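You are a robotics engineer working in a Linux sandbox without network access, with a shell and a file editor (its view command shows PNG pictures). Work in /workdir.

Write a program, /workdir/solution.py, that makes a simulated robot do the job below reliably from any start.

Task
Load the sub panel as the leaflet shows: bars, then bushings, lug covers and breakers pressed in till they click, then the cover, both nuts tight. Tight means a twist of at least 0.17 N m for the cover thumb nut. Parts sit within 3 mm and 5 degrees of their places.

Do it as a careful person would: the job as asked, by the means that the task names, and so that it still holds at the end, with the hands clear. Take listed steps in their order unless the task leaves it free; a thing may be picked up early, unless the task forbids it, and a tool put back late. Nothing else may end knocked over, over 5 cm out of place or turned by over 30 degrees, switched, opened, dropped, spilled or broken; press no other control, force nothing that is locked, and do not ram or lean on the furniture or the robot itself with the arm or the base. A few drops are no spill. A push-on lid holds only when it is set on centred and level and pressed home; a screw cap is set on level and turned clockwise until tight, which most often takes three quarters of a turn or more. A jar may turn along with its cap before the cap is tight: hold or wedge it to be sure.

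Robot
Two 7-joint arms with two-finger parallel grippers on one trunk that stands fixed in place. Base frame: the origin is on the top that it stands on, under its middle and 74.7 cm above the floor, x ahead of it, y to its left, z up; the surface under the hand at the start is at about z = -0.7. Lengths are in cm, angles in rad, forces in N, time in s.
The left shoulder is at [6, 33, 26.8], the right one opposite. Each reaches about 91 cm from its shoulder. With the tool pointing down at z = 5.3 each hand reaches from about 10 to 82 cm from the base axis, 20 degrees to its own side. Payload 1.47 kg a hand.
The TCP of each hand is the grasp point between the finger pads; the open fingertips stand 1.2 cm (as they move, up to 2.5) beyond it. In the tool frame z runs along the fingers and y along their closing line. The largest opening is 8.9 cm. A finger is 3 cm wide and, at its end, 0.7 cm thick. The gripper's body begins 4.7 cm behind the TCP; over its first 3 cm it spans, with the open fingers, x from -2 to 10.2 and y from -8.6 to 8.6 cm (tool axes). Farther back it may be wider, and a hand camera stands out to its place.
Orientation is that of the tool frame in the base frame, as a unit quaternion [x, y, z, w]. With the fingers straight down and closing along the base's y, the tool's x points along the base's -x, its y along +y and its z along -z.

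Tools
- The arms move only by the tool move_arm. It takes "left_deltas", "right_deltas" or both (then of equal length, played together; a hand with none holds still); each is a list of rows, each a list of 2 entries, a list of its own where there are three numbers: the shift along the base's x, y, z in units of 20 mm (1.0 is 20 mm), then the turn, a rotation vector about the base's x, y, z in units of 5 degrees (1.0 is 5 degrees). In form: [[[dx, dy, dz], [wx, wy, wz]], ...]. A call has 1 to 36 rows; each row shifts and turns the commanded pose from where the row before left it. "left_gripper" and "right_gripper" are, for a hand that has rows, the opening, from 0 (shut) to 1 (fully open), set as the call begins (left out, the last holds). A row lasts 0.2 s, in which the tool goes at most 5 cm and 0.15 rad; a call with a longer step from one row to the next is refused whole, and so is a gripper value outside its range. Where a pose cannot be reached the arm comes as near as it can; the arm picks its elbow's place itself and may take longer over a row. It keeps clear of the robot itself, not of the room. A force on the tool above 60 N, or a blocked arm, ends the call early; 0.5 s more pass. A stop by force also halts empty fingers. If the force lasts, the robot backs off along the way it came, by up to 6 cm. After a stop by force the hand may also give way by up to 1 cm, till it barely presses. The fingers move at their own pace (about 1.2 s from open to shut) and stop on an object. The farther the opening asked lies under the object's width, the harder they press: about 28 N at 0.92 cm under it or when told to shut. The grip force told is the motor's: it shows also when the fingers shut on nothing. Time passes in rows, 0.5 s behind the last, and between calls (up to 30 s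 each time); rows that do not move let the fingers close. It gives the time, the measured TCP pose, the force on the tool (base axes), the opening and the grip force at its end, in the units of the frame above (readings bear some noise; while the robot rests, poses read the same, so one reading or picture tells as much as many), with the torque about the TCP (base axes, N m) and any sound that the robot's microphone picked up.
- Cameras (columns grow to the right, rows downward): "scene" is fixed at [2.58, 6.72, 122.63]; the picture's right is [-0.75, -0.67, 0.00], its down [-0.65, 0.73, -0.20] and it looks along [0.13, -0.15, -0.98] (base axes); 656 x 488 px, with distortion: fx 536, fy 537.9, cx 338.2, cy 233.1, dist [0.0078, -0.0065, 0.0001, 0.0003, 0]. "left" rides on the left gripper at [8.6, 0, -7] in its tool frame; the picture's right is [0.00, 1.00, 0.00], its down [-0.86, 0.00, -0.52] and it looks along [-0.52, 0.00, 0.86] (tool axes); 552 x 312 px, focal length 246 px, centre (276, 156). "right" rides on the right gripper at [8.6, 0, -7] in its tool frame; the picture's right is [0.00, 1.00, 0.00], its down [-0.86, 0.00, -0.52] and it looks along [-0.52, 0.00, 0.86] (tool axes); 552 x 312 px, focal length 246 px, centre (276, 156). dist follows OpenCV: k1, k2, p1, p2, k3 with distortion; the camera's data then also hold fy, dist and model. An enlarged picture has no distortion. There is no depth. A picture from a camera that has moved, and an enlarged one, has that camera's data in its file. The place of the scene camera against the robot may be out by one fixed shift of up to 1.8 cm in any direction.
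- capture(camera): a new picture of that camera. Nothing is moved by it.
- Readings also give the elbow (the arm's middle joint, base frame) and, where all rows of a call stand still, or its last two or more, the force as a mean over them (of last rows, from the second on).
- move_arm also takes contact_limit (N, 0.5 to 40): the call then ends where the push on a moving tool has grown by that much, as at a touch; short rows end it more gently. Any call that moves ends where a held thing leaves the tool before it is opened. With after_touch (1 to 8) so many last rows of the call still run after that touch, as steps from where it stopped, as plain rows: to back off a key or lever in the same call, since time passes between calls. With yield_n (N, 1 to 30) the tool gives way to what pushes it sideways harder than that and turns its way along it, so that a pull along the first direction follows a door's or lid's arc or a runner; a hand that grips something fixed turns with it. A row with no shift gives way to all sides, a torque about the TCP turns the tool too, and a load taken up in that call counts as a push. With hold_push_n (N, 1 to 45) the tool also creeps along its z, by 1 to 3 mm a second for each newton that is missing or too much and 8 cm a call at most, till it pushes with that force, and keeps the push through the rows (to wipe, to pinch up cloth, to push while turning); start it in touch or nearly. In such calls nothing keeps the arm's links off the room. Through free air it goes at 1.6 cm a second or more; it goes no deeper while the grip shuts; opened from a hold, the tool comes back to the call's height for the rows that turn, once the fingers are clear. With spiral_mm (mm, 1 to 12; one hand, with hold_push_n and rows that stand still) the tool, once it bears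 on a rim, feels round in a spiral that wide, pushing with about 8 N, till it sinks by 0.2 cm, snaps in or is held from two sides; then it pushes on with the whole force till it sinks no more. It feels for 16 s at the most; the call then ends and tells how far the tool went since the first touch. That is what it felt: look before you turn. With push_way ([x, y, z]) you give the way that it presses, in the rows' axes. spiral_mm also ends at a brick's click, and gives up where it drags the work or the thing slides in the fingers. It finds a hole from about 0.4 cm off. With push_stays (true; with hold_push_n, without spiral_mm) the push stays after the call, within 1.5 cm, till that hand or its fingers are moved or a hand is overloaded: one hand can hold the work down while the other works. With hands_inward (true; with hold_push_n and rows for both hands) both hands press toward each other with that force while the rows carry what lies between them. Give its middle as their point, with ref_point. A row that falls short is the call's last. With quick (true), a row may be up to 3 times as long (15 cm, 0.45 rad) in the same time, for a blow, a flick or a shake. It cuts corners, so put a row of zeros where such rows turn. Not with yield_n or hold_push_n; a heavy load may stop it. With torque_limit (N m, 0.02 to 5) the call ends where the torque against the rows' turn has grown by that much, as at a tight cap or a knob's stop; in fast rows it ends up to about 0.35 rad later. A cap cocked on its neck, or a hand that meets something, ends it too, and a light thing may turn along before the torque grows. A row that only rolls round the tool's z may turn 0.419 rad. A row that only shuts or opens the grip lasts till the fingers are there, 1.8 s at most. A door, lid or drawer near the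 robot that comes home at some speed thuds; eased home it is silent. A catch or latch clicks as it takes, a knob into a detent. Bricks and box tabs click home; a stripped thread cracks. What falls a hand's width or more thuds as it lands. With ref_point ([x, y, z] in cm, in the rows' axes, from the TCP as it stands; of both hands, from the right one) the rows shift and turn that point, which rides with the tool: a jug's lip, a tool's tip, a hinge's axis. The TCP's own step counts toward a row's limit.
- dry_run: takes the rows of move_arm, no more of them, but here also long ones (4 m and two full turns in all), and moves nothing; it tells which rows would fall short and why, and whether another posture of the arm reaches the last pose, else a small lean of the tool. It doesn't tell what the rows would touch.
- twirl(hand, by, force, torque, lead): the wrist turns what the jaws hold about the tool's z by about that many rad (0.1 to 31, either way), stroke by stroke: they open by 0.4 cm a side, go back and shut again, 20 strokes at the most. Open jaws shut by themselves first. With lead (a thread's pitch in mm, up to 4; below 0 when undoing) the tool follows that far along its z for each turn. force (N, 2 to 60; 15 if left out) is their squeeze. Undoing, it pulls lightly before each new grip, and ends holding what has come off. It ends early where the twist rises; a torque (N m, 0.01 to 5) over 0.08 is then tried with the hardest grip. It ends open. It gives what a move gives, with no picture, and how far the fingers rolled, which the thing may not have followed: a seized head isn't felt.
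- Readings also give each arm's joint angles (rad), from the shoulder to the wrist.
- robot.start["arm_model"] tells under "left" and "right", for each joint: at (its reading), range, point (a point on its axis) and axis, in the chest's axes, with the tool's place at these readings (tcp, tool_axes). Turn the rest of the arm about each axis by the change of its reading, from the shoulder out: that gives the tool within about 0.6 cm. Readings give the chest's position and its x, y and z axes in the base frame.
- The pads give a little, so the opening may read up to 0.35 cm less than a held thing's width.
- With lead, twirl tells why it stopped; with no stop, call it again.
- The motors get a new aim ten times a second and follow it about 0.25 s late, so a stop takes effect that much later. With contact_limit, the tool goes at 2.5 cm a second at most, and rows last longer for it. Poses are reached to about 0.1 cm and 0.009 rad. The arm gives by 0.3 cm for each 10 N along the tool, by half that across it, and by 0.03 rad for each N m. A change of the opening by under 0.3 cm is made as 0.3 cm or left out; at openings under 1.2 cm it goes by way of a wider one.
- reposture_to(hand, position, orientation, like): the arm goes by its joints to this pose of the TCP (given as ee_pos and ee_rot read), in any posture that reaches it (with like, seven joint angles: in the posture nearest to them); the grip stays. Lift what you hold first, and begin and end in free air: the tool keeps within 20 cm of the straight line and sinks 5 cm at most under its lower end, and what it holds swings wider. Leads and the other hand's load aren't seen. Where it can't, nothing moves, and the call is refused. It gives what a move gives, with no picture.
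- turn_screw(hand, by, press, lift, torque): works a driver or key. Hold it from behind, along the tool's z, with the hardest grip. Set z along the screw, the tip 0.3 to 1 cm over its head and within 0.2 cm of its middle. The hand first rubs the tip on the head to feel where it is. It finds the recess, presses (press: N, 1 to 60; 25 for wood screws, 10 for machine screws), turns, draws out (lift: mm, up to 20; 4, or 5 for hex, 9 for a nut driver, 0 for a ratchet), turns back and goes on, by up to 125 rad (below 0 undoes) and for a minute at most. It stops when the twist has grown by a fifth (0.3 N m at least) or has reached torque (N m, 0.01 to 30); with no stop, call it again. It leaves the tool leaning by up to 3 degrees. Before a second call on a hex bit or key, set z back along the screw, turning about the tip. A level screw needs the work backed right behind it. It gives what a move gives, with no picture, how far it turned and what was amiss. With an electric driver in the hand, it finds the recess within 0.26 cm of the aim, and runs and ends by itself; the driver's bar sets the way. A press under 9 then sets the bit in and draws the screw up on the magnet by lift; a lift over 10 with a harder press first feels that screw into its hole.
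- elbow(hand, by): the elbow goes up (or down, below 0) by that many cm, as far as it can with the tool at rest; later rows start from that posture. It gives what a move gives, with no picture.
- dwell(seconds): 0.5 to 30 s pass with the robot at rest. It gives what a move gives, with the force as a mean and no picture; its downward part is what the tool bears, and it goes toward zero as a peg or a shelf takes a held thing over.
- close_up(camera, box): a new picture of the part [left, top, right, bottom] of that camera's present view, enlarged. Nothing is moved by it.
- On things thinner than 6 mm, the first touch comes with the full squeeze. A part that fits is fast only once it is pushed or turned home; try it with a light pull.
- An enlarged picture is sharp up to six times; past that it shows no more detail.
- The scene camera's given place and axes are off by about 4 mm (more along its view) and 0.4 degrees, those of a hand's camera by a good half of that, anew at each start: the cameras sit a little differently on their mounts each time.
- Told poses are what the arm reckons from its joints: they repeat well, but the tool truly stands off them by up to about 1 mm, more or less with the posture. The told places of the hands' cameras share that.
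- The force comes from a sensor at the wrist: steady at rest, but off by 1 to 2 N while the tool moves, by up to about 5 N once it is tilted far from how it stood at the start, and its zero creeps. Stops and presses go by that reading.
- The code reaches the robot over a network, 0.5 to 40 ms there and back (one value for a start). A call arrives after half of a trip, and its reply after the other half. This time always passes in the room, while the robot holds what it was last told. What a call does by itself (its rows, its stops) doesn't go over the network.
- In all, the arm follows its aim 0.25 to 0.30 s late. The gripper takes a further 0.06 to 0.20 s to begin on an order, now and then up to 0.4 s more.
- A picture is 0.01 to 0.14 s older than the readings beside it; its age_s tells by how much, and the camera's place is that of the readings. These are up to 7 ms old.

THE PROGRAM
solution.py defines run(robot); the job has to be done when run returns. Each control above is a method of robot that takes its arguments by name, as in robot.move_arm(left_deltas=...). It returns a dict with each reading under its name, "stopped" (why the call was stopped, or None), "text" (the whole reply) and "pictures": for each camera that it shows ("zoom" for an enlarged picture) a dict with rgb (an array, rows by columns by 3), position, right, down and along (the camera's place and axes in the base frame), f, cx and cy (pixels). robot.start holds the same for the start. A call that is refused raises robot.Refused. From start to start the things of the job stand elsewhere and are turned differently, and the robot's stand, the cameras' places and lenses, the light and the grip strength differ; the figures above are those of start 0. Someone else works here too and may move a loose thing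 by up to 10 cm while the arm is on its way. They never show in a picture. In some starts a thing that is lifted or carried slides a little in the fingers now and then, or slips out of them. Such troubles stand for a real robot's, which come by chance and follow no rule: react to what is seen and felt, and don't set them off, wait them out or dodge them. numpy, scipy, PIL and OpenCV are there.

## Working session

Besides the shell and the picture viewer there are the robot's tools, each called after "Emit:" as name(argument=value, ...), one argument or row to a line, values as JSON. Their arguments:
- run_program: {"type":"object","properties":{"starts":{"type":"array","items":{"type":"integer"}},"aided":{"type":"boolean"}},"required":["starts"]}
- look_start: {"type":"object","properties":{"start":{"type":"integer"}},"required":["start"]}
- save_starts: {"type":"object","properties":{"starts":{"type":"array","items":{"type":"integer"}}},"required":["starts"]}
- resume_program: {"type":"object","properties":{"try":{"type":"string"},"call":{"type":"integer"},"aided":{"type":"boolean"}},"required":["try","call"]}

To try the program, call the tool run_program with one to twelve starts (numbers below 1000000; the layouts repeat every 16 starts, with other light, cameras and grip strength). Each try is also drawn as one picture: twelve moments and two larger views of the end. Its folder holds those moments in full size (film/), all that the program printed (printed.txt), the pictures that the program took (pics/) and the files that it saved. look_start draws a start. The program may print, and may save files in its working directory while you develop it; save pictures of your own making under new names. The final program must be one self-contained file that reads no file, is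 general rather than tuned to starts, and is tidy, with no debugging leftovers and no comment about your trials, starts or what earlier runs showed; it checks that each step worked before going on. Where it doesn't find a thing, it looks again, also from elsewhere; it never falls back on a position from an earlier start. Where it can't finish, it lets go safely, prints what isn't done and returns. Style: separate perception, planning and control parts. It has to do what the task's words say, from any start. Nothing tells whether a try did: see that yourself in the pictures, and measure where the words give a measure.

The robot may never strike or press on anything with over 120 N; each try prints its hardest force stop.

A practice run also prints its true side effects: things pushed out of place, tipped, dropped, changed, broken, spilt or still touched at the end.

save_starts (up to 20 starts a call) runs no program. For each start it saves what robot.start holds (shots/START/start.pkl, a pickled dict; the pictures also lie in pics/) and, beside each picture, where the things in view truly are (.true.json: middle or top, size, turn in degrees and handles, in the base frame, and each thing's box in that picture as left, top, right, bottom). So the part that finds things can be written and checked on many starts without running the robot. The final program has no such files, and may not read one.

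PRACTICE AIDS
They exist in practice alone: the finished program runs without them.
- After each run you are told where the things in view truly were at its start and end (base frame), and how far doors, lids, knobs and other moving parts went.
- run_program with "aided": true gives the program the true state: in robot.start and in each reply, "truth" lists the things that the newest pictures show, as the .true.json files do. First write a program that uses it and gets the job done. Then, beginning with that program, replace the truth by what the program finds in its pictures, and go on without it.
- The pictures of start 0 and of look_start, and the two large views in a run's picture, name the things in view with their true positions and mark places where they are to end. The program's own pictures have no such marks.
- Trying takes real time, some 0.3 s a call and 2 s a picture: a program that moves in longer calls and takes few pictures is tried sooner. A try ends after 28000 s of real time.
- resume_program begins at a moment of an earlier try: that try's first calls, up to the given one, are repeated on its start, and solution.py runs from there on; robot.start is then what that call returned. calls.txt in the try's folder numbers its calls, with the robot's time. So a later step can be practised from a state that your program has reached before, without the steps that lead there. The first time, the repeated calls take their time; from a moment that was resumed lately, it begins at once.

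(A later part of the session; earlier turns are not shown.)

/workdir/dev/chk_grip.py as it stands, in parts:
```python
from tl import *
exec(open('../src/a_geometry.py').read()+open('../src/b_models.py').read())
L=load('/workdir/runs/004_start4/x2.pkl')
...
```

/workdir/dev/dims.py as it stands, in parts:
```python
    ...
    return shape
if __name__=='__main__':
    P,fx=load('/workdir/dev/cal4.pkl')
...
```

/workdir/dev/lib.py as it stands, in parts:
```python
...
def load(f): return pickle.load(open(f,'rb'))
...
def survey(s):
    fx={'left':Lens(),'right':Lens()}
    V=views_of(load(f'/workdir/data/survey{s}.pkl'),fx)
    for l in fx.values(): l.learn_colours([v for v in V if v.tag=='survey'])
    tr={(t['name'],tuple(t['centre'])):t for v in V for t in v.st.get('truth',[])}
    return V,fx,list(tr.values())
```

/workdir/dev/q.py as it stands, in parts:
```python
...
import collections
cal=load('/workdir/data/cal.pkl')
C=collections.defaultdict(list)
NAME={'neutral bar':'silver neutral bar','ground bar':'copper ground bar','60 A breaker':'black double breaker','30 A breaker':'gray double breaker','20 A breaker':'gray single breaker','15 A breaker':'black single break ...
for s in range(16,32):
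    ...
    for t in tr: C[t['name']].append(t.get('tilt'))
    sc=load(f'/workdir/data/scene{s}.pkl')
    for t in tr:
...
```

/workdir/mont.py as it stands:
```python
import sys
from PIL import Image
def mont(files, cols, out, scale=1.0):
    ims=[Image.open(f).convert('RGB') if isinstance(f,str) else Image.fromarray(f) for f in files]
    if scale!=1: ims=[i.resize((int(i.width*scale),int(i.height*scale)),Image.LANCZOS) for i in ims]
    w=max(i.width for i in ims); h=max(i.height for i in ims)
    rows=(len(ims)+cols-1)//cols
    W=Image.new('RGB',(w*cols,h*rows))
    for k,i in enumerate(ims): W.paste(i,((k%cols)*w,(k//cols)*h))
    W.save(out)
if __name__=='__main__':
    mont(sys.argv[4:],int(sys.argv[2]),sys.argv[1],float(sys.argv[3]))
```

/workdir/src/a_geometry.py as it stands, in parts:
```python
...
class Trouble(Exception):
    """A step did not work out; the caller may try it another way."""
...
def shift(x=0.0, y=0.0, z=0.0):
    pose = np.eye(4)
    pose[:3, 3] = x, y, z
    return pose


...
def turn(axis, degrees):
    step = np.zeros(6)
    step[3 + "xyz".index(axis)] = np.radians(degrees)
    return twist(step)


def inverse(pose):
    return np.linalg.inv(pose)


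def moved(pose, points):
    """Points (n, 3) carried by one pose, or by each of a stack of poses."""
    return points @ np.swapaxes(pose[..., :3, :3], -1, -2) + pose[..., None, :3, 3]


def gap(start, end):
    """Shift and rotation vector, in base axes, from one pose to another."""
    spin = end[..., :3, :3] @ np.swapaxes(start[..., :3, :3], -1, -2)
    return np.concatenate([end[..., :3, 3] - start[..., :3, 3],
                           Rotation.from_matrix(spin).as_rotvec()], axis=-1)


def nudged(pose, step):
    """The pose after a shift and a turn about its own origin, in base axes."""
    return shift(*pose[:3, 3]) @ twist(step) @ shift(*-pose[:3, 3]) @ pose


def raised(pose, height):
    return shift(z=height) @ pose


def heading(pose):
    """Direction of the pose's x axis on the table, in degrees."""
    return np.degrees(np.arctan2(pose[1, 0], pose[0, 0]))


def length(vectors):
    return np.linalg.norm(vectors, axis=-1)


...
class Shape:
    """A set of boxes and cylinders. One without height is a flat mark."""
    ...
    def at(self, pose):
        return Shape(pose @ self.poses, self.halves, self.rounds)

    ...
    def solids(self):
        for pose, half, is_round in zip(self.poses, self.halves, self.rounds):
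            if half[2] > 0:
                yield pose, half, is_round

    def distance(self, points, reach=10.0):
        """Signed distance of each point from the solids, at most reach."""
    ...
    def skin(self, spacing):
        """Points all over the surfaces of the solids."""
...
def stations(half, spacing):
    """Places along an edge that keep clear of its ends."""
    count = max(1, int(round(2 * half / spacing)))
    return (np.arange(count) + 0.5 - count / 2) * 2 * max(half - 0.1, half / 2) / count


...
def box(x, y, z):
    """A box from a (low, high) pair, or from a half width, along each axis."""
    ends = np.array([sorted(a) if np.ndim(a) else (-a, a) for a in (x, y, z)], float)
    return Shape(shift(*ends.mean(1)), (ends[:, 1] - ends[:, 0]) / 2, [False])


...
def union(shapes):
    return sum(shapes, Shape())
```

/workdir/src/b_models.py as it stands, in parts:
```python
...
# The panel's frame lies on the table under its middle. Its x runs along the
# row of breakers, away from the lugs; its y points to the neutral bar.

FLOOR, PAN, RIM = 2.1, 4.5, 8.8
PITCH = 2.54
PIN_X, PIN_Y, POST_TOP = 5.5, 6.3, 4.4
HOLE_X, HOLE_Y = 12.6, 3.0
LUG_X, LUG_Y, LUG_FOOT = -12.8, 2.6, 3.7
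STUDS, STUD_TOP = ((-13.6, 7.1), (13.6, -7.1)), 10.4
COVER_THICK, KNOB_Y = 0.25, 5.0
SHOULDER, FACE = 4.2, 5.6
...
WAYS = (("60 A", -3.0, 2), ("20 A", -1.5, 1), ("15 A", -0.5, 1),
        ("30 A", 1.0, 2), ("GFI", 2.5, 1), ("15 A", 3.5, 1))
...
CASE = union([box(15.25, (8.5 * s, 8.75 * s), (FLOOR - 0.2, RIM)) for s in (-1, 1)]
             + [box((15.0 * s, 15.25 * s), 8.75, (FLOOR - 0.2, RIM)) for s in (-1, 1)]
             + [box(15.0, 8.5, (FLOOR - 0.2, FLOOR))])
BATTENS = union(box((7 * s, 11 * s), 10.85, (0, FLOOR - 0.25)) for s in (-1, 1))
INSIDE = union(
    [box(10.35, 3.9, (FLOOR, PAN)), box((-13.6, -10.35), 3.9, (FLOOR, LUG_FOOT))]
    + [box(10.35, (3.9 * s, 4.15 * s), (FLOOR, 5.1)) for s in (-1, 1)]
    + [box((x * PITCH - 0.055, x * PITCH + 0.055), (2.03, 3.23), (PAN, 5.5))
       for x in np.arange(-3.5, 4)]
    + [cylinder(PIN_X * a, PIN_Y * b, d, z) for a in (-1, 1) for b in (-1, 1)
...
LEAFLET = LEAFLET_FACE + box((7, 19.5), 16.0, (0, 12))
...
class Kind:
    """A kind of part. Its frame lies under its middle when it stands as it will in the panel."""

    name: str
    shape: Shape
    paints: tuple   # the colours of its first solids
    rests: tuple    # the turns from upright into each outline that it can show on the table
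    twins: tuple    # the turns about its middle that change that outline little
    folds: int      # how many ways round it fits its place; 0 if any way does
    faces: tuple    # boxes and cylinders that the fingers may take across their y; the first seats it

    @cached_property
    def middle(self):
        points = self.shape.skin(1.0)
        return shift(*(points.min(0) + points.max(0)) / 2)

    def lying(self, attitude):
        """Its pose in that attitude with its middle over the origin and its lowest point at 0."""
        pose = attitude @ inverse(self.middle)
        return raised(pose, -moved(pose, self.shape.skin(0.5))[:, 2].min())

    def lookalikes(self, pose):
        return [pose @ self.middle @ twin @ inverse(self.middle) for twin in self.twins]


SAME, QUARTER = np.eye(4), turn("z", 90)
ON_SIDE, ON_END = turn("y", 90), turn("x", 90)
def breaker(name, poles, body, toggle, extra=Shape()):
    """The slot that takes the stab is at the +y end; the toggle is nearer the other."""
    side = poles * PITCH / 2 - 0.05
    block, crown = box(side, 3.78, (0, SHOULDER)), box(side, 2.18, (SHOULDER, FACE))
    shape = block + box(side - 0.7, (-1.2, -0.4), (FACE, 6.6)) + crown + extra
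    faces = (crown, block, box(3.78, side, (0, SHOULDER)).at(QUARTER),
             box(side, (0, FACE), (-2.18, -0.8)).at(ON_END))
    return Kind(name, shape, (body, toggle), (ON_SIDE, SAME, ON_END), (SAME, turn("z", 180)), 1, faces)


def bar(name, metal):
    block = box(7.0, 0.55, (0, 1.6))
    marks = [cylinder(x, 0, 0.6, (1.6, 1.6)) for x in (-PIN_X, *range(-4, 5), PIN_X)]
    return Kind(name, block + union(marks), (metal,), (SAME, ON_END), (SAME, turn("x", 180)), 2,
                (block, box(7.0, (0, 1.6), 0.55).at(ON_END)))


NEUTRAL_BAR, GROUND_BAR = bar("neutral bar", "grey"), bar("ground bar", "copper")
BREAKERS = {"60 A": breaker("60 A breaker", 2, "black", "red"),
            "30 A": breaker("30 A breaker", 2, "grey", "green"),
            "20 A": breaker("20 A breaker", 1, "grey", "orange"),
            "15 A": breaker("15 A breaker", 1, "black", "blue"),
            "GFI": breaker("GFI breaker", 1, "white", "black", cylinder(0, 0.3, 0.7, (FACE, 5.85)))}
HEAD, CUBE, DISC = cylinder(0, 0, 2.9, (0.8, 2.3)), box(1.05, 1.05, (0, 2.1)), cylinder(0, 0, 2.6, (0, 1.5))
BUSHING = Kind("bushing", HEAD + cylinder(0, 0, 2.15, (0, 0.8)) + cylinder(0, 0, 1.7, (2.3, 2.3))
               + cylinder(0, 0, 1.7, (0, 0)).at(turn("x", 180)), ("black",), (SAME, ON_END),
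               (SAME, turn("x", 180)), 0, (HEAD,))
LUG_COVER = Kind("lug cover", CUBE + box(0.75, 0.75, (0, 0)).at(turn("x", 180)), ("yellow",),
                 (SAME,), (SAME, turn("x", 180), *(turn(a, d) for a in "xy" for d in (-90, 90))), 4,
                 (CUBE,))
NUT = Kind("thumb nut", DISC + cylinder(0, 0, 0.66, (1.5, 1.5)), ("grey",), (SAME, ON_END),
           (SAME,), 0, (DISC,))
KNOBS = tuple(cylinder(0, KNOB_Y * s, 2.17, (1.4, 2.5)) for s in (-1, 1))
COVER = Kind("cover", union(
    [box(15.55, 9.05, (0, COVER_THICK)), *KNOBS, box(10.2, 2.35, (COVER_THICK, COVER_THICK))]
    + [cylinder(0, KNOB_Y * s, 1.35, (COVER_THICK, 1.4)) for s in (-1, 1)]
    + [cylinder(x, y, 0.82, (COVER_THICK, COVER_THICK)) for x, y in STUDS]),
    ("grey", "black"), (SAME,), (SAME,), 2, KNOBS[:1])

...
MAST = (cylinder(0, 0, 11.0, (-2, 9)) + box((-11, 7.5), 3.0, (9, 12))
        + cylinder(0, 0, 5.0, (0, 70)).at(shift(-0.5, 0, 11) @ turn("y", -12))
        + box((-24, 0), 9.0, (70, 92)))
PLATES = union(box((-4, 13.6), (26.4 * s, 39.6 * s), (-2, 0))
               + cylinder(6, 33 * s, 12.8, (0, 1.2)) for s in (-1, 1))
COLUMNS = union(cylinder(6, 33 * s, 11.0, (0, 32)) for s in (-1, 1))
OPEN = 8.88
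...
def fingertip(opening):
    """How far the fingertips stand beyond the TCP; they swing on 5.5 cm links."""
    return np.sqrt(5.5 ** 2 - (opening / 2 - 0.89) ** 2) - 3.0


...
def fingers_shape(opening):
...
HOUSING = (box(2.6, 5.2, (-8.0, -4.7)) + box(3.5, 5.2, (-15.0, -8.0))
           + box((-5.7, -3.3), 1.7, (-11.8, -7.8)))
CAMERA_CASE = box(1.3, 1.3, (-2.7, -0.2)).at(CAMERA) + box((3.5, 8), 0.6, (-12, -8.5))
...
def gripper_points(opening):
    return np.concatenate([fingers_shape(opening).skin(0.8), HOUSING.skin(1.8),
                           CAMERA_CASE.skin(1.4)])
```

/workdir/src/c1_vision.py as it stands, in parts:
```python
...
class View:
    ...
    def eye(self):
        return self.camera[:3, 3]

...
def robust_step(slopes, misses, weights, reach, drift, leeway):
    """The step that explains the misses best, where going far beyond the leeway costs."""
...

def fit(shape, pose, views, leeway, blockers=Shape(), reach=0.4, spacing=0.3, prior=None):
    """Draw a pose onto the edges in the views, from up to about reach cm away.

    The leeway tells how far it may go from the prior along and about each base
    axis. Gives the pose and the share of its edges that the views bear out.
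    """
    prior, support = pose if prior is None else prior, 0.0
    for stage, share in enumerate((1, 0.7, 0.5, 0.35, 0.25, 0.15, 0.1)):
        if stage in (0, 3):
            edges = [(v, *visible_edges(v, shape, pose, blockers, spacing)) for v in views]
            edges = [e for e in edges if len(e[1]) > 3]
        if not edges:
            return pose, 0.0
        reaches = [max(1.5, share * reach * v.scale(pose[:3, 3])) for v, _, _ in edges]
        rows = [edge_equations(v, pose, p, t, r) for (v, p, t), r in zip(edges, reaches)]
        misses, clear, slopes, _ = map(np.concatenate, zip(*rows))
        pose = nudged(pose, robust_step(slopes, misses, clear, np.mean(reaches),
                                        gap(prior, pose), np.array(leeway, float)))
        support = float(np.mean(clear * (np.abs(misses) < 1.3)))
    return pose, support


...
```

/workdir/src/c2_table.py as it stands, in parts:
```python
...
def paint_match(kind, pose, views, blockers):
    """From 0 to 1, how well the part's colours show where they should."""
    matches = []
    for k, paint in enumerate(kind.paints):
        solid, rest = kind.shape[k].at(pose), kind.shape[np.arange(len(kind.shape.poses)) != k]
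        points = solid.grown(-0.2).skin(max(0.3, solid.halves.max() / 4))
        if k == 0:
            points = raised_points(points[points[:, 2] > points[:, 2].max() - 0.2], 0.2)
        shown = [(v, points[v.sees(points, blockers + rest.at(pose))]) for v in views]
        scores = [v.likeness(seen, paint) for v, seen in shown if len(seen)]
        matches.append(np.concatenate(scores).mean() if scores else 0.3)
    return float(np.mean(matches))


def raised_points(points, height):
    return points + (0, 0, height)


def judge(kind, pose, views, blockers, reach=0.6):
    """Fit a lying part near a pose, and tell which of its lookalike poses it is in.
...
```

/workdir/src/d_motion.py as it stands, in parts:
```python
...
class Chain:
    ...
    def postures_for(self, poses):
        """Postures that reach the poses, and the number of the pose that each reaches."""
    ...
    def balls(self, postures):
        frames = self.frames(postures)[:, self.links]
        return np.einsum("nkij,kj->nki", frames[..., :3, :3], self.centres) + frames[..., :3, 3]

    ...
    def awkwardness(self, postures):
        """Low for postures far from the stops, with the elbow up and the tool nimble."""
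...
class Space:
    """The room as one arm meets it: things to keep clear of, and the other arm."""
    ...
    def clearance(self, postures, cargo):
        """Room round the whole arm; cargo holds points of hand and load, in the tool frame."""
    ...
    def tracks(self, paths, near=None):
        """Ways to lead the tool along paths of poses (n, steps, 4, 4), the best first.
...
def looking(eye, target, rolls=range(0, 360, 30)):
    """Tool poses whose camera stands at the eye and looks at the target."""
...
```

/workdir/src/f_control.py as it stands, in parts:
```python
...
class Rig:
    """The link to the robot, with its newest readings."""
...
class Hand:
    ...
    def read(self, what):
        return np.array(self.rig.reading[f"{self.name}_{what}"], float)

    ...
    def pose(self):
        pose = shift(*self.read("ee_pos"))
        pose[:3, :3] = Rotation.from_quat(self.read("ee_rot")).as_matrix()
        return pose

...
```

```bash
cd /workdir; python3 - <<'E'
import re
p='src/b_models.py'; s=open(p).read()
s=s.replace('''    faces: tuple    # boxes and cylinders that the fingers may take across their y; the first seats it
''','''    faces: tuple    # boxes and cylinders that the fingers may take across their y
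    holds: tuple    # places (x, y, z) for the fingertips that leave it free to go into the panel
''')
s=s.replace('''    def lookalikes(self, pose):''','''    @cached_property
    def spins(self):
        """The turns about its z that make no difference to it."""
        return np.array([turn("z", a) for a in range(0, 360, 360 // (self.folds or 24))])

    def lookalikes(self, pose):''')
s=s.replace('''    return Kind(name, shape, (body, toggle), (ON_SIDE, SAME, ON_END), (SAME, turn("z", 180)), 1, faces)''',
'''    return Kind(name, shape, (body, toggle), (ON_SIDE, SAME, ON_END), (SAME, turn("z", 180)), 1,
                faces, ((max(0.0, 1.7 - side), 0, SHOULDER + 0.15),))''')
s=s.replace('''                (block, box(7.0, (0, 1.6), 0.55).at(ON_END)))''','''                (block, box(7.0, (0, 1.6), 0.55).at(ON_END)), tuple((x, 0, 0.7) for x in (0, -2, 2)))''')
s=s.replace('''(SAME, turn("x", 180)), 0, (HEAD,))''','''(SAME, turn("x", 180)), 0, (HEAD,), ((0, 0, 1.2),))''')
s=s.replace('''                 (CUBE,))''','''                 (CUBE,), ((0, 0, 0.8),))''')
s=s.replace('''           (SAME,), 0, (DISC,))''','''           (SAME,), 0, (DISC,), ((0, 0, 0.4),))''')
s=s.replace('''(SAME,), (SAME,), 2, KNOBS[:1])''','''(SAME,), (SAME,), 2, KNOBS[:1], ((0, -KNOB_Y, COVER_THICK + 0.1),))


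@dataclass(frozen=True, eq=False)
class Seat:
    """A place in the panel for a part."""

    kind: Kind
    pose: np.ndarray    # in the panel's frame
    lead: float         # how far above its place the part first meets the panel
    clicks: bool = False


# The steps of the leaflet, in their order.
SEATS = (Seat(NEUTRAL_BAR, shift(0, PIN_Y, POST_TOP), 1.2),
         Seat(GROUND_BAR, shift(0, -PIN_Y, POST_TOP), 1.2),
         *(Seat(BUSHING, shift(HOLE_X, y, FLOOR - 0.8), 0.8, True) for y in (HOLE_Y, -HOLE_Y)),
         *(Seat(LUG_COVER, shift(LUG_X, y, LUG_FOOT), 1.5, True) for y in (LUG_Y, -LUG_Y)),
         *(Seat(BREAKERS[label], shift(x * PITCH, 0, PAN), 1.0, True) for label, x, _ in WAYS),
         Seat(COVER, shift(z=RIM), 2.3),
         *(Seat(NUT, shift(x, y, RIM + COVER_THICK), STUD_TOP - RIM - COVER_THICK) for x, y in STUDS))''')
open(p,'w').write(s)

p='src/c1_vision.py'; s=open(p).read()
s=s.replace('''def fit(shape, pose, views, leeway, blockers=Shape(), reach=0.4, spacing=0.3, prior=None):
    """Draw a pose onto the edges in the views, from up to about reach cm away.

    The leeway tells how far it may go from the prior along and about each base
    axis. Gives the pose and the share of its edges that the views bear out.
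    """
    prior, support = pose if prior is None else prior, 0.0
''','''def fit(shape, pose, views, leeway, blockers=Shape(), reach=0.4, spacing=0.3, frame=SAME):
    """Draw a pose onto the edges in the views, from up to about reach cm away.

    The leeway tells how far it may go along and about each axis of the frame.
    Gives the pose and the share of its edges that the views bear out.
    """
    prior, support, axes = pose, 0.0, np.kron(np.eye(2), frame[:3, :3])
''')
s=s.replace('''        pose = nudged(pose, robust_step(slopes, misses, clear, np.mean(reaches),
                                        gap(prior, pose), np.array(leeway, float)))''','''        pose = nudged(pose, axes @ robust_step(slopes @ axes, misses, clear, np.mean(reaches),
                                               gap(prior, pose) @ axes, np.array(leeway, float)))''')
open(p,'w').write(s)

p='src/c2_table.py'; s=open(p).read()
s=s.replace("raised_points(points[points[:, 2] > points[:, 2].max() - 0.2], 0.2)","points[points[:, 2] > points[:, 2].max() - 0.2] + (0, 0, 0.2)")
s=s.replace('''def raised_points(points, height):
    return points + (0, 0, height)


''','')
open(p,'w').write(s)
E
cat > src/c9_scene.py <<'E'
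# =============================================================================
# Perception: what is known of the work
# =============================================================================

@dataclass(eq=False)
class Part:
    kind: Kind
    pose: np.ndarray
    seated: bool = False

    @property
    def shape(self):
        return self.kind.shape.at(self.pose)

    @property
    def middle(self):
        return (self.pose @ self.kind.middle)[:3, 3]


@dataclass
class Scene:
    """The table with all that is known to be on it."""

    table: float = -0.6
    edges: tuple = ((0, -60), (60, 60))
    panel: np.ndarray = None
    fixtures: Shape = field(default_factory=Shape)
    strays: Shape = field(default_factory=Shape)
    parts: list = field(default_factory=list)

    def things(self, but=None):
        """All that stands on the table and is known for what it is, except one part."""
        shapes = [MAST, PLATES, self.fixtures] + [p.shape for p in self.parts if p is not but]
        if self.panel is not None:
            shapes.append((CASE + INSIDE + BATTENS).at(self.panel))
        return union(shapes)

    def obstacles(self, but=None):
        return self.things(but) + self.strays

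    def room(self, but=None):
        """The obstacles together with the table top and the wall behind it."""
        return self.obstacles(but) + box(200, 200, (-50, self.table)) + box((76, 200), 200, (0, 200))

    def loose(self, kind):
        return [p for p in self.parts if p.kind is kind and not p.seated]


E
cat > src/e_grasp.py <<'E'
# =============================================================================
# Planning: grips, and moves of parts
# =============================================================================

RISE = 9.0      # a hand comes straight down on a part, and lifts it, by this much
PLAY = 0.5      # room between a part and each finger as they come down
STEEPEST = np.cos(np.radians(61))


@dataclass(frozen=True, eq=False)
class Grip:
    tool: np.ndarray    # in the part's frame
    width: float
    cost: float


@dataclass
class Reach:
    """A way for a hand to come down on a part that is, or is to be, at a pose."""

    cost: float
    pose: np.ndarray
    posture: np.ndarray     # with the tool raised


@dataclass
class Move:
    """One hand takes a part and brings it to its seat, or to a better place on the table."""

    hand: object
    grip: Grip
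    take: Reach
    leave: Reach
    seats: bool

    @property
    def cost(self):
        return self.grip.cost + self.take.cost + self.leave.cost


@lru_cache(maxsize=None)
def seating_grips(kind):
    width = 2 * kind.faces[0].halves[0, 1]
    return [Grip(shift(x, y, z + fingertip(width)) @ turn("y", 180) @ turn("z", roll), width, abs(x))
            for x, y, z in kind.holds for roll in ((0, 180) if kind.folds in (1, 2) else (0,))]


@lru_cache(maxsize=None)
def carrying_grips(kind):
    """Grips from all sides that give the pads enough to hold, the firmest first."""
    grips = []
    for face in kind.faces:
        frame, half, is_round = next(face.solids())
        width, spans = 2 * half[1], (0.4 if is_round else half[0], half[2])
        x, z = (a.ravel() for a in np.meshgrid(*[stations(h + 0.1, 0.2) for h in spans]))
        for pitch in range(0, 360, 15):
            facing = turn("y", pitch)
            patch = moved(inverse(facing), np.stack([x, 0 * x, z], 1))
            for aside, depth in itertools.product(np.arange(-9, 10) * 0.7, (0.7, 1.1, 1.6, 2.2, 3.0)):
                under = patch[np.abs(patch[:, 0] - aside) < 1.5]
                if not len(under) or depth > np.ptp(under[:, 2]) + 0.8:
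                    continue
                tip = under[:, 2].min() + depth
                held = under[under[:, 2] < tip]
                area = 4 * np.prod(spans) * len(held) / len(patch)
                lever = length(moved(frame @ facing, held).mean(0) - kind.middle[:3, 3])
                if area > 0.55:
                    tool = frame @ facing @ shift(aside, 0, tip - fingertip(width))
                    cost = (3 + 0.8 * lever) / min(area, 5) + 0.1 * abs(aside - held[:, 0].mean())
                    grips += [Grip(tool @ turn("z", roll), width, cost) for roll in (0, 180)]
    return sorted(grips, key=lambda grip: grip.cost)


@lru_cache(maxsize=None)
def spares_part(kind, grip):
    """Whether the shut fingers touch nothing of the part but the face that they hold."""
    points = moved(grip.tool, fingers_shape(grip.width + 0.4).skin(0.4))
    return kind.shape.distance(points, 1).min() > 0.15


def jaw_opening(width):
    return round(min(OPEN, width + 2 * PLAY), 1)


def cargo_points(opening, load=Shape()):
    """Points all over a hand and what it holds, in the tool's frame."""
    points = gripper_points(round(opening, 1))[::3]
    return np.concatenate([points, load.skin(1.5)]) if len(load.poses) else points


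class Planner:
    """Chooses hands, grips and postures; the idle arm is taken to be parked."""

    def __init__(self, hands, scene):
        self.hands, self.scene, self.parked = hands, scene, {}
        for hand in hands:
            poses = np.array([shift(22, 62 * hand.chain.side, 36) @ turn("z", roll) @ turn("y", 180)
                              for roll in range(0, 360, 45)])
            postures, _ = hand.chain.postures_for(poses)
            self.parked[hand] = postures[np.argmin(hand.chain.awkwardness(postures))]

    def space(self, hand, but=None, as_it_stands=False):
        other = next(h for h in self.hands if h is not hand)
        posture = other.posture if as_it_stands else self.parked[other]
        return Space(hand.chain, self.scene.room(but), other.chain.balls(posture[None])[0],
                     other.chain.radii)

    def viewpoint(self, hand, eye, target):
        """A posture from which the hand's camera looks at the target, or None."""
        space = self.space(hand)
        for _, _, track in space.tracks(looking(eye, target)[:, None], hand.posture):
            if space.clearance(track, cargo_points(hand.opening))[0] > 2.5:
                return track[0]
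        return None

    def elbow_room(self, part, tools, width):
        """How far the gripper stays from all but the part, at each of the tool poses."""
        points = moved(tools, gripper_points(jaw_opening(width)))
        near = (self.scene.obstacles(part) + COLUMNS).near(tools[:, :3, 3].mean(0), 22)
        tips = moved(tools, fingers_shape(width).skin(3.0))[..., 2].min(1)
        lowest = np.minimum(points[..., 2].min(1) - 0.1, tips) - self.scene.table
        return np.where(lowest > 0.25, near.distance(points, 1.5).min(1), -1)

    def reaches(self, hand, part, grip, poses, margin=0.3):
        """The hand's best way to each of the part's poses that it can reach with the grip."""
        tools = poses @ grip.tool
        usable = np.flatnonzero((tools[:, 2, 2] < -STEEPEST) & (np.abs(tools[:, 2, 1]) < 0.3)
                                & (length(tools[:, :3, 3] - hand.chain.shoulder) < 88))
        if len(usable):
            room = self.elbow_room(part, tools[usable], grip.width)
            usable, room = usable[room > margin], room[room > margin]
        if not len(usable):
            return []
        paths = np.stack([raised(tools[usable], h) for h in (RISE, RISE / 2, 0)], 1)
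        best = {}
        for cost, k, track in self.space(hand, part).tracks(paths):
            best.setdefault(k, Reach(cost + 3 * (1.5 - room[k]), poses[usable[k]], track[0]))
        return sorted(best.values(), key=lambda reach: reach.cost)

    def direct_moves(self, part, pose, placings):
        """Moves that would bring the part from a pose straight to its seat."""
        return [Move(hand, grip, take, leave, True) for hand, grip, leave in placings
                for take in self.reaches(hand, part, grip, pose @ part.kind.spins)[:1]]

    def free_spots(self, part, hands):
        """Open places on the table that the hands all reach, the handiest first."""
        scene = self.scene
        low, high = np.array(scene.edges) + ((8,), (-8,))
        x, y = np.meshgrid(np.arange(max(low[0], 12), high[0], 2.0), np.arange(low[1], high[1], 2.0))
        spots = np.stack([x.ravel(), y.ravel(), np.full(x.size, scene.table)], 1)
        near = scene.obstacles(part) + COLUMNS
        size = length(part.kind.shape.skin(1.0)[:, :2]).max()
        room, headroom = (near.distance(spots + (0, 0, z), 15) for z in (1, 10))
        stretch = np.max([np.abs(length((spots - h.chain.shoulder)[:, :2]) - 42) for h in hands], 0)
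        cost = (0.6 * np.maximum(0, size + 7 - room) + 0.3 * np.maximum(0, 12 - headroom)
                + 0.3 * np.maximum(0, stretch - 12) + 0.02 * length(spots - part.middle)
                + 0.03 * length(spots - scene.panel[:3, 3]))
        cost[(room < size + 1.5) | (stretch > 28)] = np.inf
        for _ in range(8):
            if np.isfinite(cost.min()):
                spot = spots[np.argmin(cost)]
                cost[length(spots - spot) < 7] = np.inf
                yield shift(*spot)

    def takings(self, hand, part, lying):
        """Grips with which the hand can lift the part, and put it down in another attitude."""
        found, taken = [], set()
        for grip in carrying_grips(part.kind):
            tool = lying @ grip.tool
            way = (grip.width, *grip.tool[:3, :3].round(2).ravel())
            if (way not in taken and tool[2, 2] < -STEEPEST and abs(tool[2, 1]) < 0.1
                    and (part.pose @ part.kind.spins @ grip.tool)[:, 2, 2].min() < -STEEPEST
                    and moved(tool, cargo_points(jaw_opening(grip.width)))[:, 2].min() > 0.4):
                for take in self.reaches(hand, part, grip, part.pose @ part.kind.spins)[:1]:
                    if spares_part(part.kind, grip):
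                        found.append((grip, take))
                        taken.add(way)
        return sorted(found, key=lambda f: f[0].cost + f[1].cost)[:4]

    def staging_move(self, part, placings):
        """A move to an open place, in the attitude nearest to upright that can be had."""
        kind, seaters = part.kind, list(dict.fromkeys(hand for hand, _, _ in placings))
        attitudes = sorted((rest @ twin for rest in kind.rests for twin in kind.twins),
                           key=lambda a: (-round(a[2, 2]), -a[2, :3] @ part.pose[2, :3]))
        for attitude in attitudes:
            if attitude[2, 2] < part.pose[2, 2] - 0.5:
                break
            lying, moves = kind.lying(attitude), []
            for hand in self.hands:
                takings = self.takings(hand, part, lying)
                partners = {hand} if hand in seaters or attitude[2, 2] < 0.5 else {hand, *seaters}
                for spot in self.free_spots(part, partners) if takings else ():
                    goals = np.array([spot @ turn("z", a) @ lying for a in range(0, 360, 30)])
                    options = [Move(hand, grip, take, leave, False) for grip, take in takings
                               for leave in self.reaches(hand, part, grip, goals, 0.8)[:3]]
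                    move = next((m for m in sorted(options, key=lambda m: m.cost) if attitude[2, 2] < 0.5
                                 or self.direct_moves(part, m.leave.pose, placings)), None)
                    if move:
                        moves.append(move)
                        break
            if moves:
                return min(moves, key=lambda move: move.cost)
        raise Trouble(f"no hand can get hold of the {kind.name}")

    def move(self, part, seat):
        """The next move on the part's way to its seat."""
        goals = self.scene.panel @ seat.pose @ part.kind.spins
        placings = [(hand, grip, leave) for hand in self.hands for grip in seating_grips(part.kind)
                    for leave in self.reaches(hand, part, grip, goals, -0.15)[:1]]
        if not placings:
            raise Trouble(f"no hand reaches the seat of the {part.kind.name}")
        moves = self.direct_moves(part, part.pose, placings) if part.pose[2, 2] > 0.95 else []
        return min(moves, key=lambda move: move.cost) if moves else self.staging_move(part, placings)


E
cat > dev/t_plan.py <<'E'
from lib import *
cal=load('/workdir/data/cal.pkl')
NAME={'neutral bar':'silver neutral bar','ground bar':'copper ground bar','60 A breaker':'black double breaker','30 A breaker':'gray double breaker','20 A breaker':'gray single breaker','15 A breaker':'black single breaker','GFI breaker':'white single breaker','bushing':'black cable bushing','lug cover':'yellow lug cover','thumb nut':'cover thumb nut','cover':'gray panel cover'}
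K={s.kind.name:s.kind for s in SEATS}
st0=load('/workdir/shots/0/start.pkl')
class R: start=st0
def scene_of(s):
    sc=load(f'/workdir/data/scene{s}.pkl'); P=sc['P']
    L=load(f'/workdir/data/survey{s}.pkl')
    tr=list({(t['name'],tuple(t['centre'])):t for p in L for t in p['st'].get('truth',[])}.values())
    S=Scene(P[2,3],((-8,P[1,3]-75),(76,P[1,3]+75)),P,LEAFLET.at(sc['L']))
    for t in tr:
        if t['name'] not in NAME.values(): continue
        k=K[[n for n in NAME if NAME[n]==t['name']][0]]
        c=[T for n,T in sc['parts'] if n==k.name and length((T@k.middle)[:2,3]-t['centre'][:2])<1.5]
        if c and (t['tilt']==90 or k is COVER): T=c[0]
        else: T=shift(*t['centre'][:2],P[2,3])@turn('z',heading(c[0]) if c else t['yaw'])@k.lying(ON_SIDE if t['tilt']==90 else SAME)
        S.parts.append(Part(k,T))
        if k is COVER: S.fixtures=S.fixtures+box(14,7,(-2,-0.1)).at(T)
    return S
if __name__=='__main__':
  for s in map(int,sys.argv[1:]):
    S=scene_of(s); rig=Rig(R); pl=Planner(list(rig.hands.values()),S); out=[]; t0=time.time()
    for seat in SEATS:
        c=S.loose(seat.kind)
        if not c: out.append('?'); continue
        part=c[0]; txt=seat.kind.name[:3].replace(' ','')+':'
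        try:
            for i in range(4):
                m=pl.move(part,seat); tilt=np.degrees(np.arccos(-(m.take.pose@m.grip.tool)[2,2].clip(-1,1)))
                txt+='%s%s%.0f '%(m.hand.name[0].upper(),'' if m.seats else '(w%.0f t%.0f)'%(m.grip.width,tilt),m.cost)
                part.pose=m.leave.pose
                if m.seats: break
        except Trouble as e: txt+='!!'+str(e)[:14]
        part.pose=S.panel@seat.pose; part.seated=True; out.append(txt.strip())
    print(s,'y%.0f'%S.panel[1,3],'t%.0f'%(time.time()-t0),'|'.join(out),flush=True)
E
cd dev; timeout 550 python3 t_plan.py 16 17
```

```text
16 y-3 t48 neu:R6|gro:R7|bus:L(w3 t45)6 L8|bus:L6|lug:R(w2 t15)6 R5|lug:R4|60:R(w6 t45)7 R(w8 t45)3 R0|20:R(w8 t45)3 R(w8 t45)3 R6|15:R(w8 t45)4 R6|30:R(w8 t45)2 R2|GFI:R(w8 t30)8 R7|15:R(w8 t45)3 R5|cov:L7|thu:R(w3 t15)11 R4|thu:R10
17 y-8 t41 neu:R6|gro:R11|bus:L8|bus:L7|lug:R(w2 t15)8 R5|lug:R(w2 t30)5 R3|60:R(w8 t45)7 R0|20:L(w8 t60)7 L4|15:R(w8 t45)2 R5|30:L(w8 t15)4 L(w8 t45)3 L2|GFI:R(w8 t45)4 R7|15:R(w8 t45)2 R(w8 t45)6 R9|cov:L8|thu:R4|thu:R7
```

```bash
cd /workdir/dev; ls ../src; (timeout 900 python3 t_plan.py 18 19 20 21 22 23 24 > /tmp/a.txt 2>&1 &) ; timeout 560 python3 t_plan.py 25 26 27 28 29 30 31 > /tmp/b.txt 2>&1; sleep 15; cat /tmp/a.txt /tmp/b.txt
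```

```text
a_geometry.py
b_models.py
c1_vision.py
c2_table.py
c9_scene.py
d_motion.py
e_grasp.py
f_control.py
18 y15 t52 neu:R6|gro:R7|bus:L(w3 t0)8 L5|bus:L(w3 t45)6 L7|lug:L(w2 t30)11 L11|lug:!!no hand reache|60:R(w8 t45)3 R4|20:R(w8 t45)4 R5|15:R(w8 t45)3 R(w8 t30)4 R5|30:L(w8 t30)4 R2|GFI:R(w8 t30)14 L4|15:R(w8 t45)3 R4|cov:L8|thu:!!no hand can ge|thu:L(w3 t30)9 L6
19 y25 t71 neu:L8|gro:L11|bus:L(w3 t45)4 L9|bus:L9|lug:L16|lug:L9|60:L(w8 t45)2 L7|20:L(w8 t0)3 R(w8 t45)3 L9|15:L(w8 t45)4 L8|30:L(w6 t0)5 L(w8 t45)3 R4|GFI:L(w8 t30)14 R4|15:L(w8 t0)2 R(w8 t30)4 R5|cov:L10|thu:L5|thu:L7
20 y0 t95 neu:R8|gro:R5|bus:L6|bus:L6|lug:L6|lug:L5|60:R(w6 t0)4 R(w8 t45)6 R2|20:L(w8 t30)6 L(w8 t30)2 L(w8 t30)2 L(w8 t30)2|15:R(w4 t30)11 R4|30:R(w8 t45)3 R2|GFI:R(w8 t60)3 R6|15:R(w8 t45)7 R4|cov:L9|thu:L3|?
21 y14 t98 neu:L6|gro:R6|bus:L8|bus:L(w3 t30)6 L5|lug:R(w2 t30)4 R6|lug:L8|60:R(w8 t45)2 R1|20:L(w8 t30)2 R(w8 t45)3 R4|15:L(w6 t0)3 R(w8 t45)3 R4|30:R(w8 t30)1 L(w8 t45)3 L2|GFI:R(w8 t45)3 R4|15:R(w8 t45)2 R(w8 t30)3 L4|cov:L8|thu:!!no hand can ge|thu:!!no hand can ge
25 y13 t58 neu:L(w1 t15)6 L6|gro:R8|bus:L(w3 t30)6 L5|bus:L15|lug:R9|lug:L8|60:R(w8 t30)3 R2|20:R(w8 t30)4 R(w8 t45)6 R4|15:R(w8 t15)5 R(w8 t30)3 R4|30:R(w4 t30)4 R1|GFI:R(w8 t60)8 L4|15:R(w8 t60)3 R4|cov:L8|thu:L7|thu:L4
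26 y2 t54 neu:R5|gro:R16|bus:L5|bus:R(w3 t30)4 R7|lug:R8|lug:R(w2 t15)7 R3|60:R(w8 t45)2 L(w8 t30)9 L0|20:L(w8 t0)6 L(w8 t45)3 L4|15:R9|30:R(w8 t45)2 R3|GFI:R(w8 t45)3 R4|15:R(w8 t45)5 R6|cov:L8|thu:L4|thu:L(w3 t0)9 L4
27 y-17 t33 neu:R6|gro:R22|bus:L9|bus:!!no hand reache|lug:R5|lug:R3|60:R(w8 t30)11 R1|20:R(w8 t30)3 R6|15:R(w8 t45)4 R8|30:R(w8 t15)4 R(w8 t45)2 R5|GFI:R(w8 t30)3 R10|15:R(w8 t45)2 R10|cov:R9|thu:R(w3 t15)10 R4|thu:R9
28 y-7 t65 neu:R6|gro:R7|bus:L6|bus:R10|lug:L8|lug:L(w2 t45)3 R4|60:R(w8 t30)6 R(w8 t45)2 R2|20:L(w4 t45)13 L5|15:R(w8 t30)5 R6|30:L(w6 t30)4 L(w8 t45)3 L2|GFI:R(w4 t60)8 R6|15:R(w8 t45)6 R8|cov:L8|thu:L4|thu:!!no hand can ge
29 y-24 t42 neu:R7|gro:R13|bus:R18|bus:!!no hand reache|lug:L6|lug:R(w2 t15)4 R5|60:R(w8 t45)3 R3|20:R(w8 t45)7 R7|15:R(w8 t60)9 R7|30:R(w8 t30)3 R(w8 t30)4 R6|GFI:R(w8 t45)6 R8|15:R(w8 t30)3 R10|cov:L9|thu:R3|thu:R7
30 y13 t29 neu:L6|gro:R7|bus:L(w3 t30)10 L7|bus:L(w3 t0)5 L5|lug:L(w2 t30)5 L10|lug:L8|60:R(w8 t45)2 R2|20:R(w8 t60)3 R6|15:R(w8 t45)3 R4|30:R(w8 t30)6 R2|GFI:L(w8 t60)4 L4|15:L(w8 t45)7 L4|cov:L7|thu:L9|thu:L4
31 y19 t27 neu:R6|gro:L13|bus:L(w3 t15)8 R5|bus:L8|lug:L11|lug:L8|60:L(w8 t30)12 L4|20:R(w8 t60)8 L9|15:L(w8 t45)5 R12|30:R(w8 t30)5 R2|GFI:L(w8 t60)3 R4|15:L(w4 t30)14 R4|cov:L10|thu:L(w3 t15)7 L7|thu:L14
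```

```bash
cd /workdir/dev; cat /tmp/a.txt | tail -3; cat > q.py <<'E'
from lib import *
obs=CASE+INSIDE
done=[]
def room(T,op,ob):
    pts=np.concatenate([fingers_shape(op).skin(0.25),HOUSING.skin(0.4),CAMERA_CASE.skin(0.7)])
    return ob.distance(moved(T,pts),1.5).min(1)
for i,seat in enumerate(SEATS):
    k=seat.kind; w=2*k.faces[0].halves[0,1]
    ob=obs+union(done)
    if i in (2,3,4,5):
      print(i,k.name)
      yaws=range(0,180,15) if k is BUSHING else (0,90)
      for z in ((1.2,1.6,2.0) if k is BUSHING else (0.8,1.2,1.6)):
        T=np.array([seat.pose@turn('z',a)@shift(z=z+fingertip(w))@turn('y',180) for a in yaws])
        print('  tip',z,room(T,w+0.4,ob).round(1))
      top=2.3 if k is BUSHING else 2.1
      T=np.array([seat.pose@turn('z',a)@shift(z=top+fingertip(0))@turn('y',180) for a in range(0,180,15)])
      print('  press',room(T,0,ob).round(1))
    elif i in (0,1,13,14):
      for g in seating_grips(k)[:2]:
        T=seat.pose@k.spins@g.tool
        print(i,k.name,room(T,w+0.4,ob).round(1))
    done.append(k.shape.at(seat.pose))
E
python3 q.py
```

```text
19 y25 t71 neu:L8|gro:L11|bus:L(w3 t45)4 L9|bus:L9|lug:L16|lug:L9|60:L(w8 t45)2 L7|20:L(w8 t0)3 R(w8 t45)3 L9|15:L(w8 t45)4 L8|30:L(w6 t0)5 L(w8 t45)3 R4|GFI:L(w8 t30)14 R4|15:L(w8 t0)2 R(w8 t30)4 R5|cov:L10|thu:L5|thu:L7
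20 y0 t95 neu:R8|gro:R5|bus:L6|bus:L6|lug:L6|lug:L5|60:R(w6 t0)4 R(w8 t45)6 R2|20:L(w8 t30)6 L(w8 t30)2 L(w8 t30)2 L(w8 t30)2|15:R(w4 t30)11 R4|30:R(w8 t45)3 R2|GFI:R(w8 t60)3 R6|15:R(w8 t45)7 R4|cov:L9|thu:L3|?
21 y14 t98 neu:L6|gro:R6|bus:L8|bus:L(w3 t30)6 L5|lug:R(w2 t30)4 R6|lug:L8|60:R(w8 t45)2 R1|20:L(w8 t30)2 R(w8 t45)3 R4|15:L(w6 t0)3 R(w8 t45)3 R4|30:R(w8 t30)1 L(w8 t45)3 L2|GFI:R(w8 t45)3 R4|15:R(w8 t45)2 R(w8 t30)3 L4|cov:L8|thu:!!no hand can ge|thu:!!no hand can ge
0 neutral bar [0.2 0.2]
0 neutral bar [0.2 0.2]
1 ground bar [0.2 0.2]
1 ground bar [0.2 0.2]
2 bushing
  tip 1.2 [-0.1 -0.1 -0.1 -0.3 -0.5 -0.8 -0.7 -0.8 -0.7 -0.4 -0.2 -0.1]
  tip 1.6 [ 0.1 -0.1 -0.1 -0.3 -0.5 -0.6 -0.6 -0.6 -0.6 -0.4 -0.2 -0.1]
  tip 2.0 [ 0.5 -0.  -0.1 -0.3 -0.5 -0.4 -0.2 -0.3 -0.5 -0.4 -0.2 -0. ]
  press [ 0.8  0.4 -0.  -0.1 -0.1 -0.1 -0.1 -0.1 -0.1 -0.1 -0.   0.4]
3 bushing
  tip 1.2 [-0.6 -0.7 -0.6 -0.4 -0.7 -0.8 -0.7 -0.8 -0.5 -0.3 -0.1 -0.1]
  tip 1.6 [-0.6 -0.7 -0.6 -0.4 -0.6 -0.6 -0.6 -0.6 -0.5 -0.3 -0.1 -0.1]
  tip 2.0 [-0.6 -0.5 -0.6 -0.4 -0.5 -0.3 -0.2 -0.4 -0.5 -0.3 -0.1 -0. ]
  press [ 0.  -0.2 -0.  -0.1 -0.1 -0.1 -0.1 -0.1 -0.1 -0.1 -0.   0.3]
4 lug cover
  tip 0.8 [-0.2 -0.1]
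  tip 1.2 [-0.  -0.1]
  tip 1.6 [ 0.2 -0.1]
  press [0.6 0.6 0.6 0.6 0.6 0.6 0.6 0.6 0.6 0.6 0.6 0.6]
5 lug cover
  tip 0.8 [ 0.5 -0.1]
  tip 1.2 [ 0.5 -0.1]
  tip 1.6 [ 0.6 -0.1]
  press [0.6 0.6 0.6 0.6 0.6 0.6 0.6 0.6 0.6 0.6 0.6 0.6]
13 thumb nut [0.4 0.4 0.4 0.4 0.4 0.4 0.4 0.4 0.4 0.4 0.4 0.4 0.4 0.4 0.4 0.4 0.4 0.4 0.4 0.4 0.4 0.4 0.4 0.4]
14 thumb nut [0.4 0.4 0.4 0.4 0.4 0.4 0.4 0.4 0.4 0.4 0.4 0.4 0.4 0.4 0.4 0.4 0.4 0.4 0.4 0.4 0.4 0.4 0.4 0.4]
```

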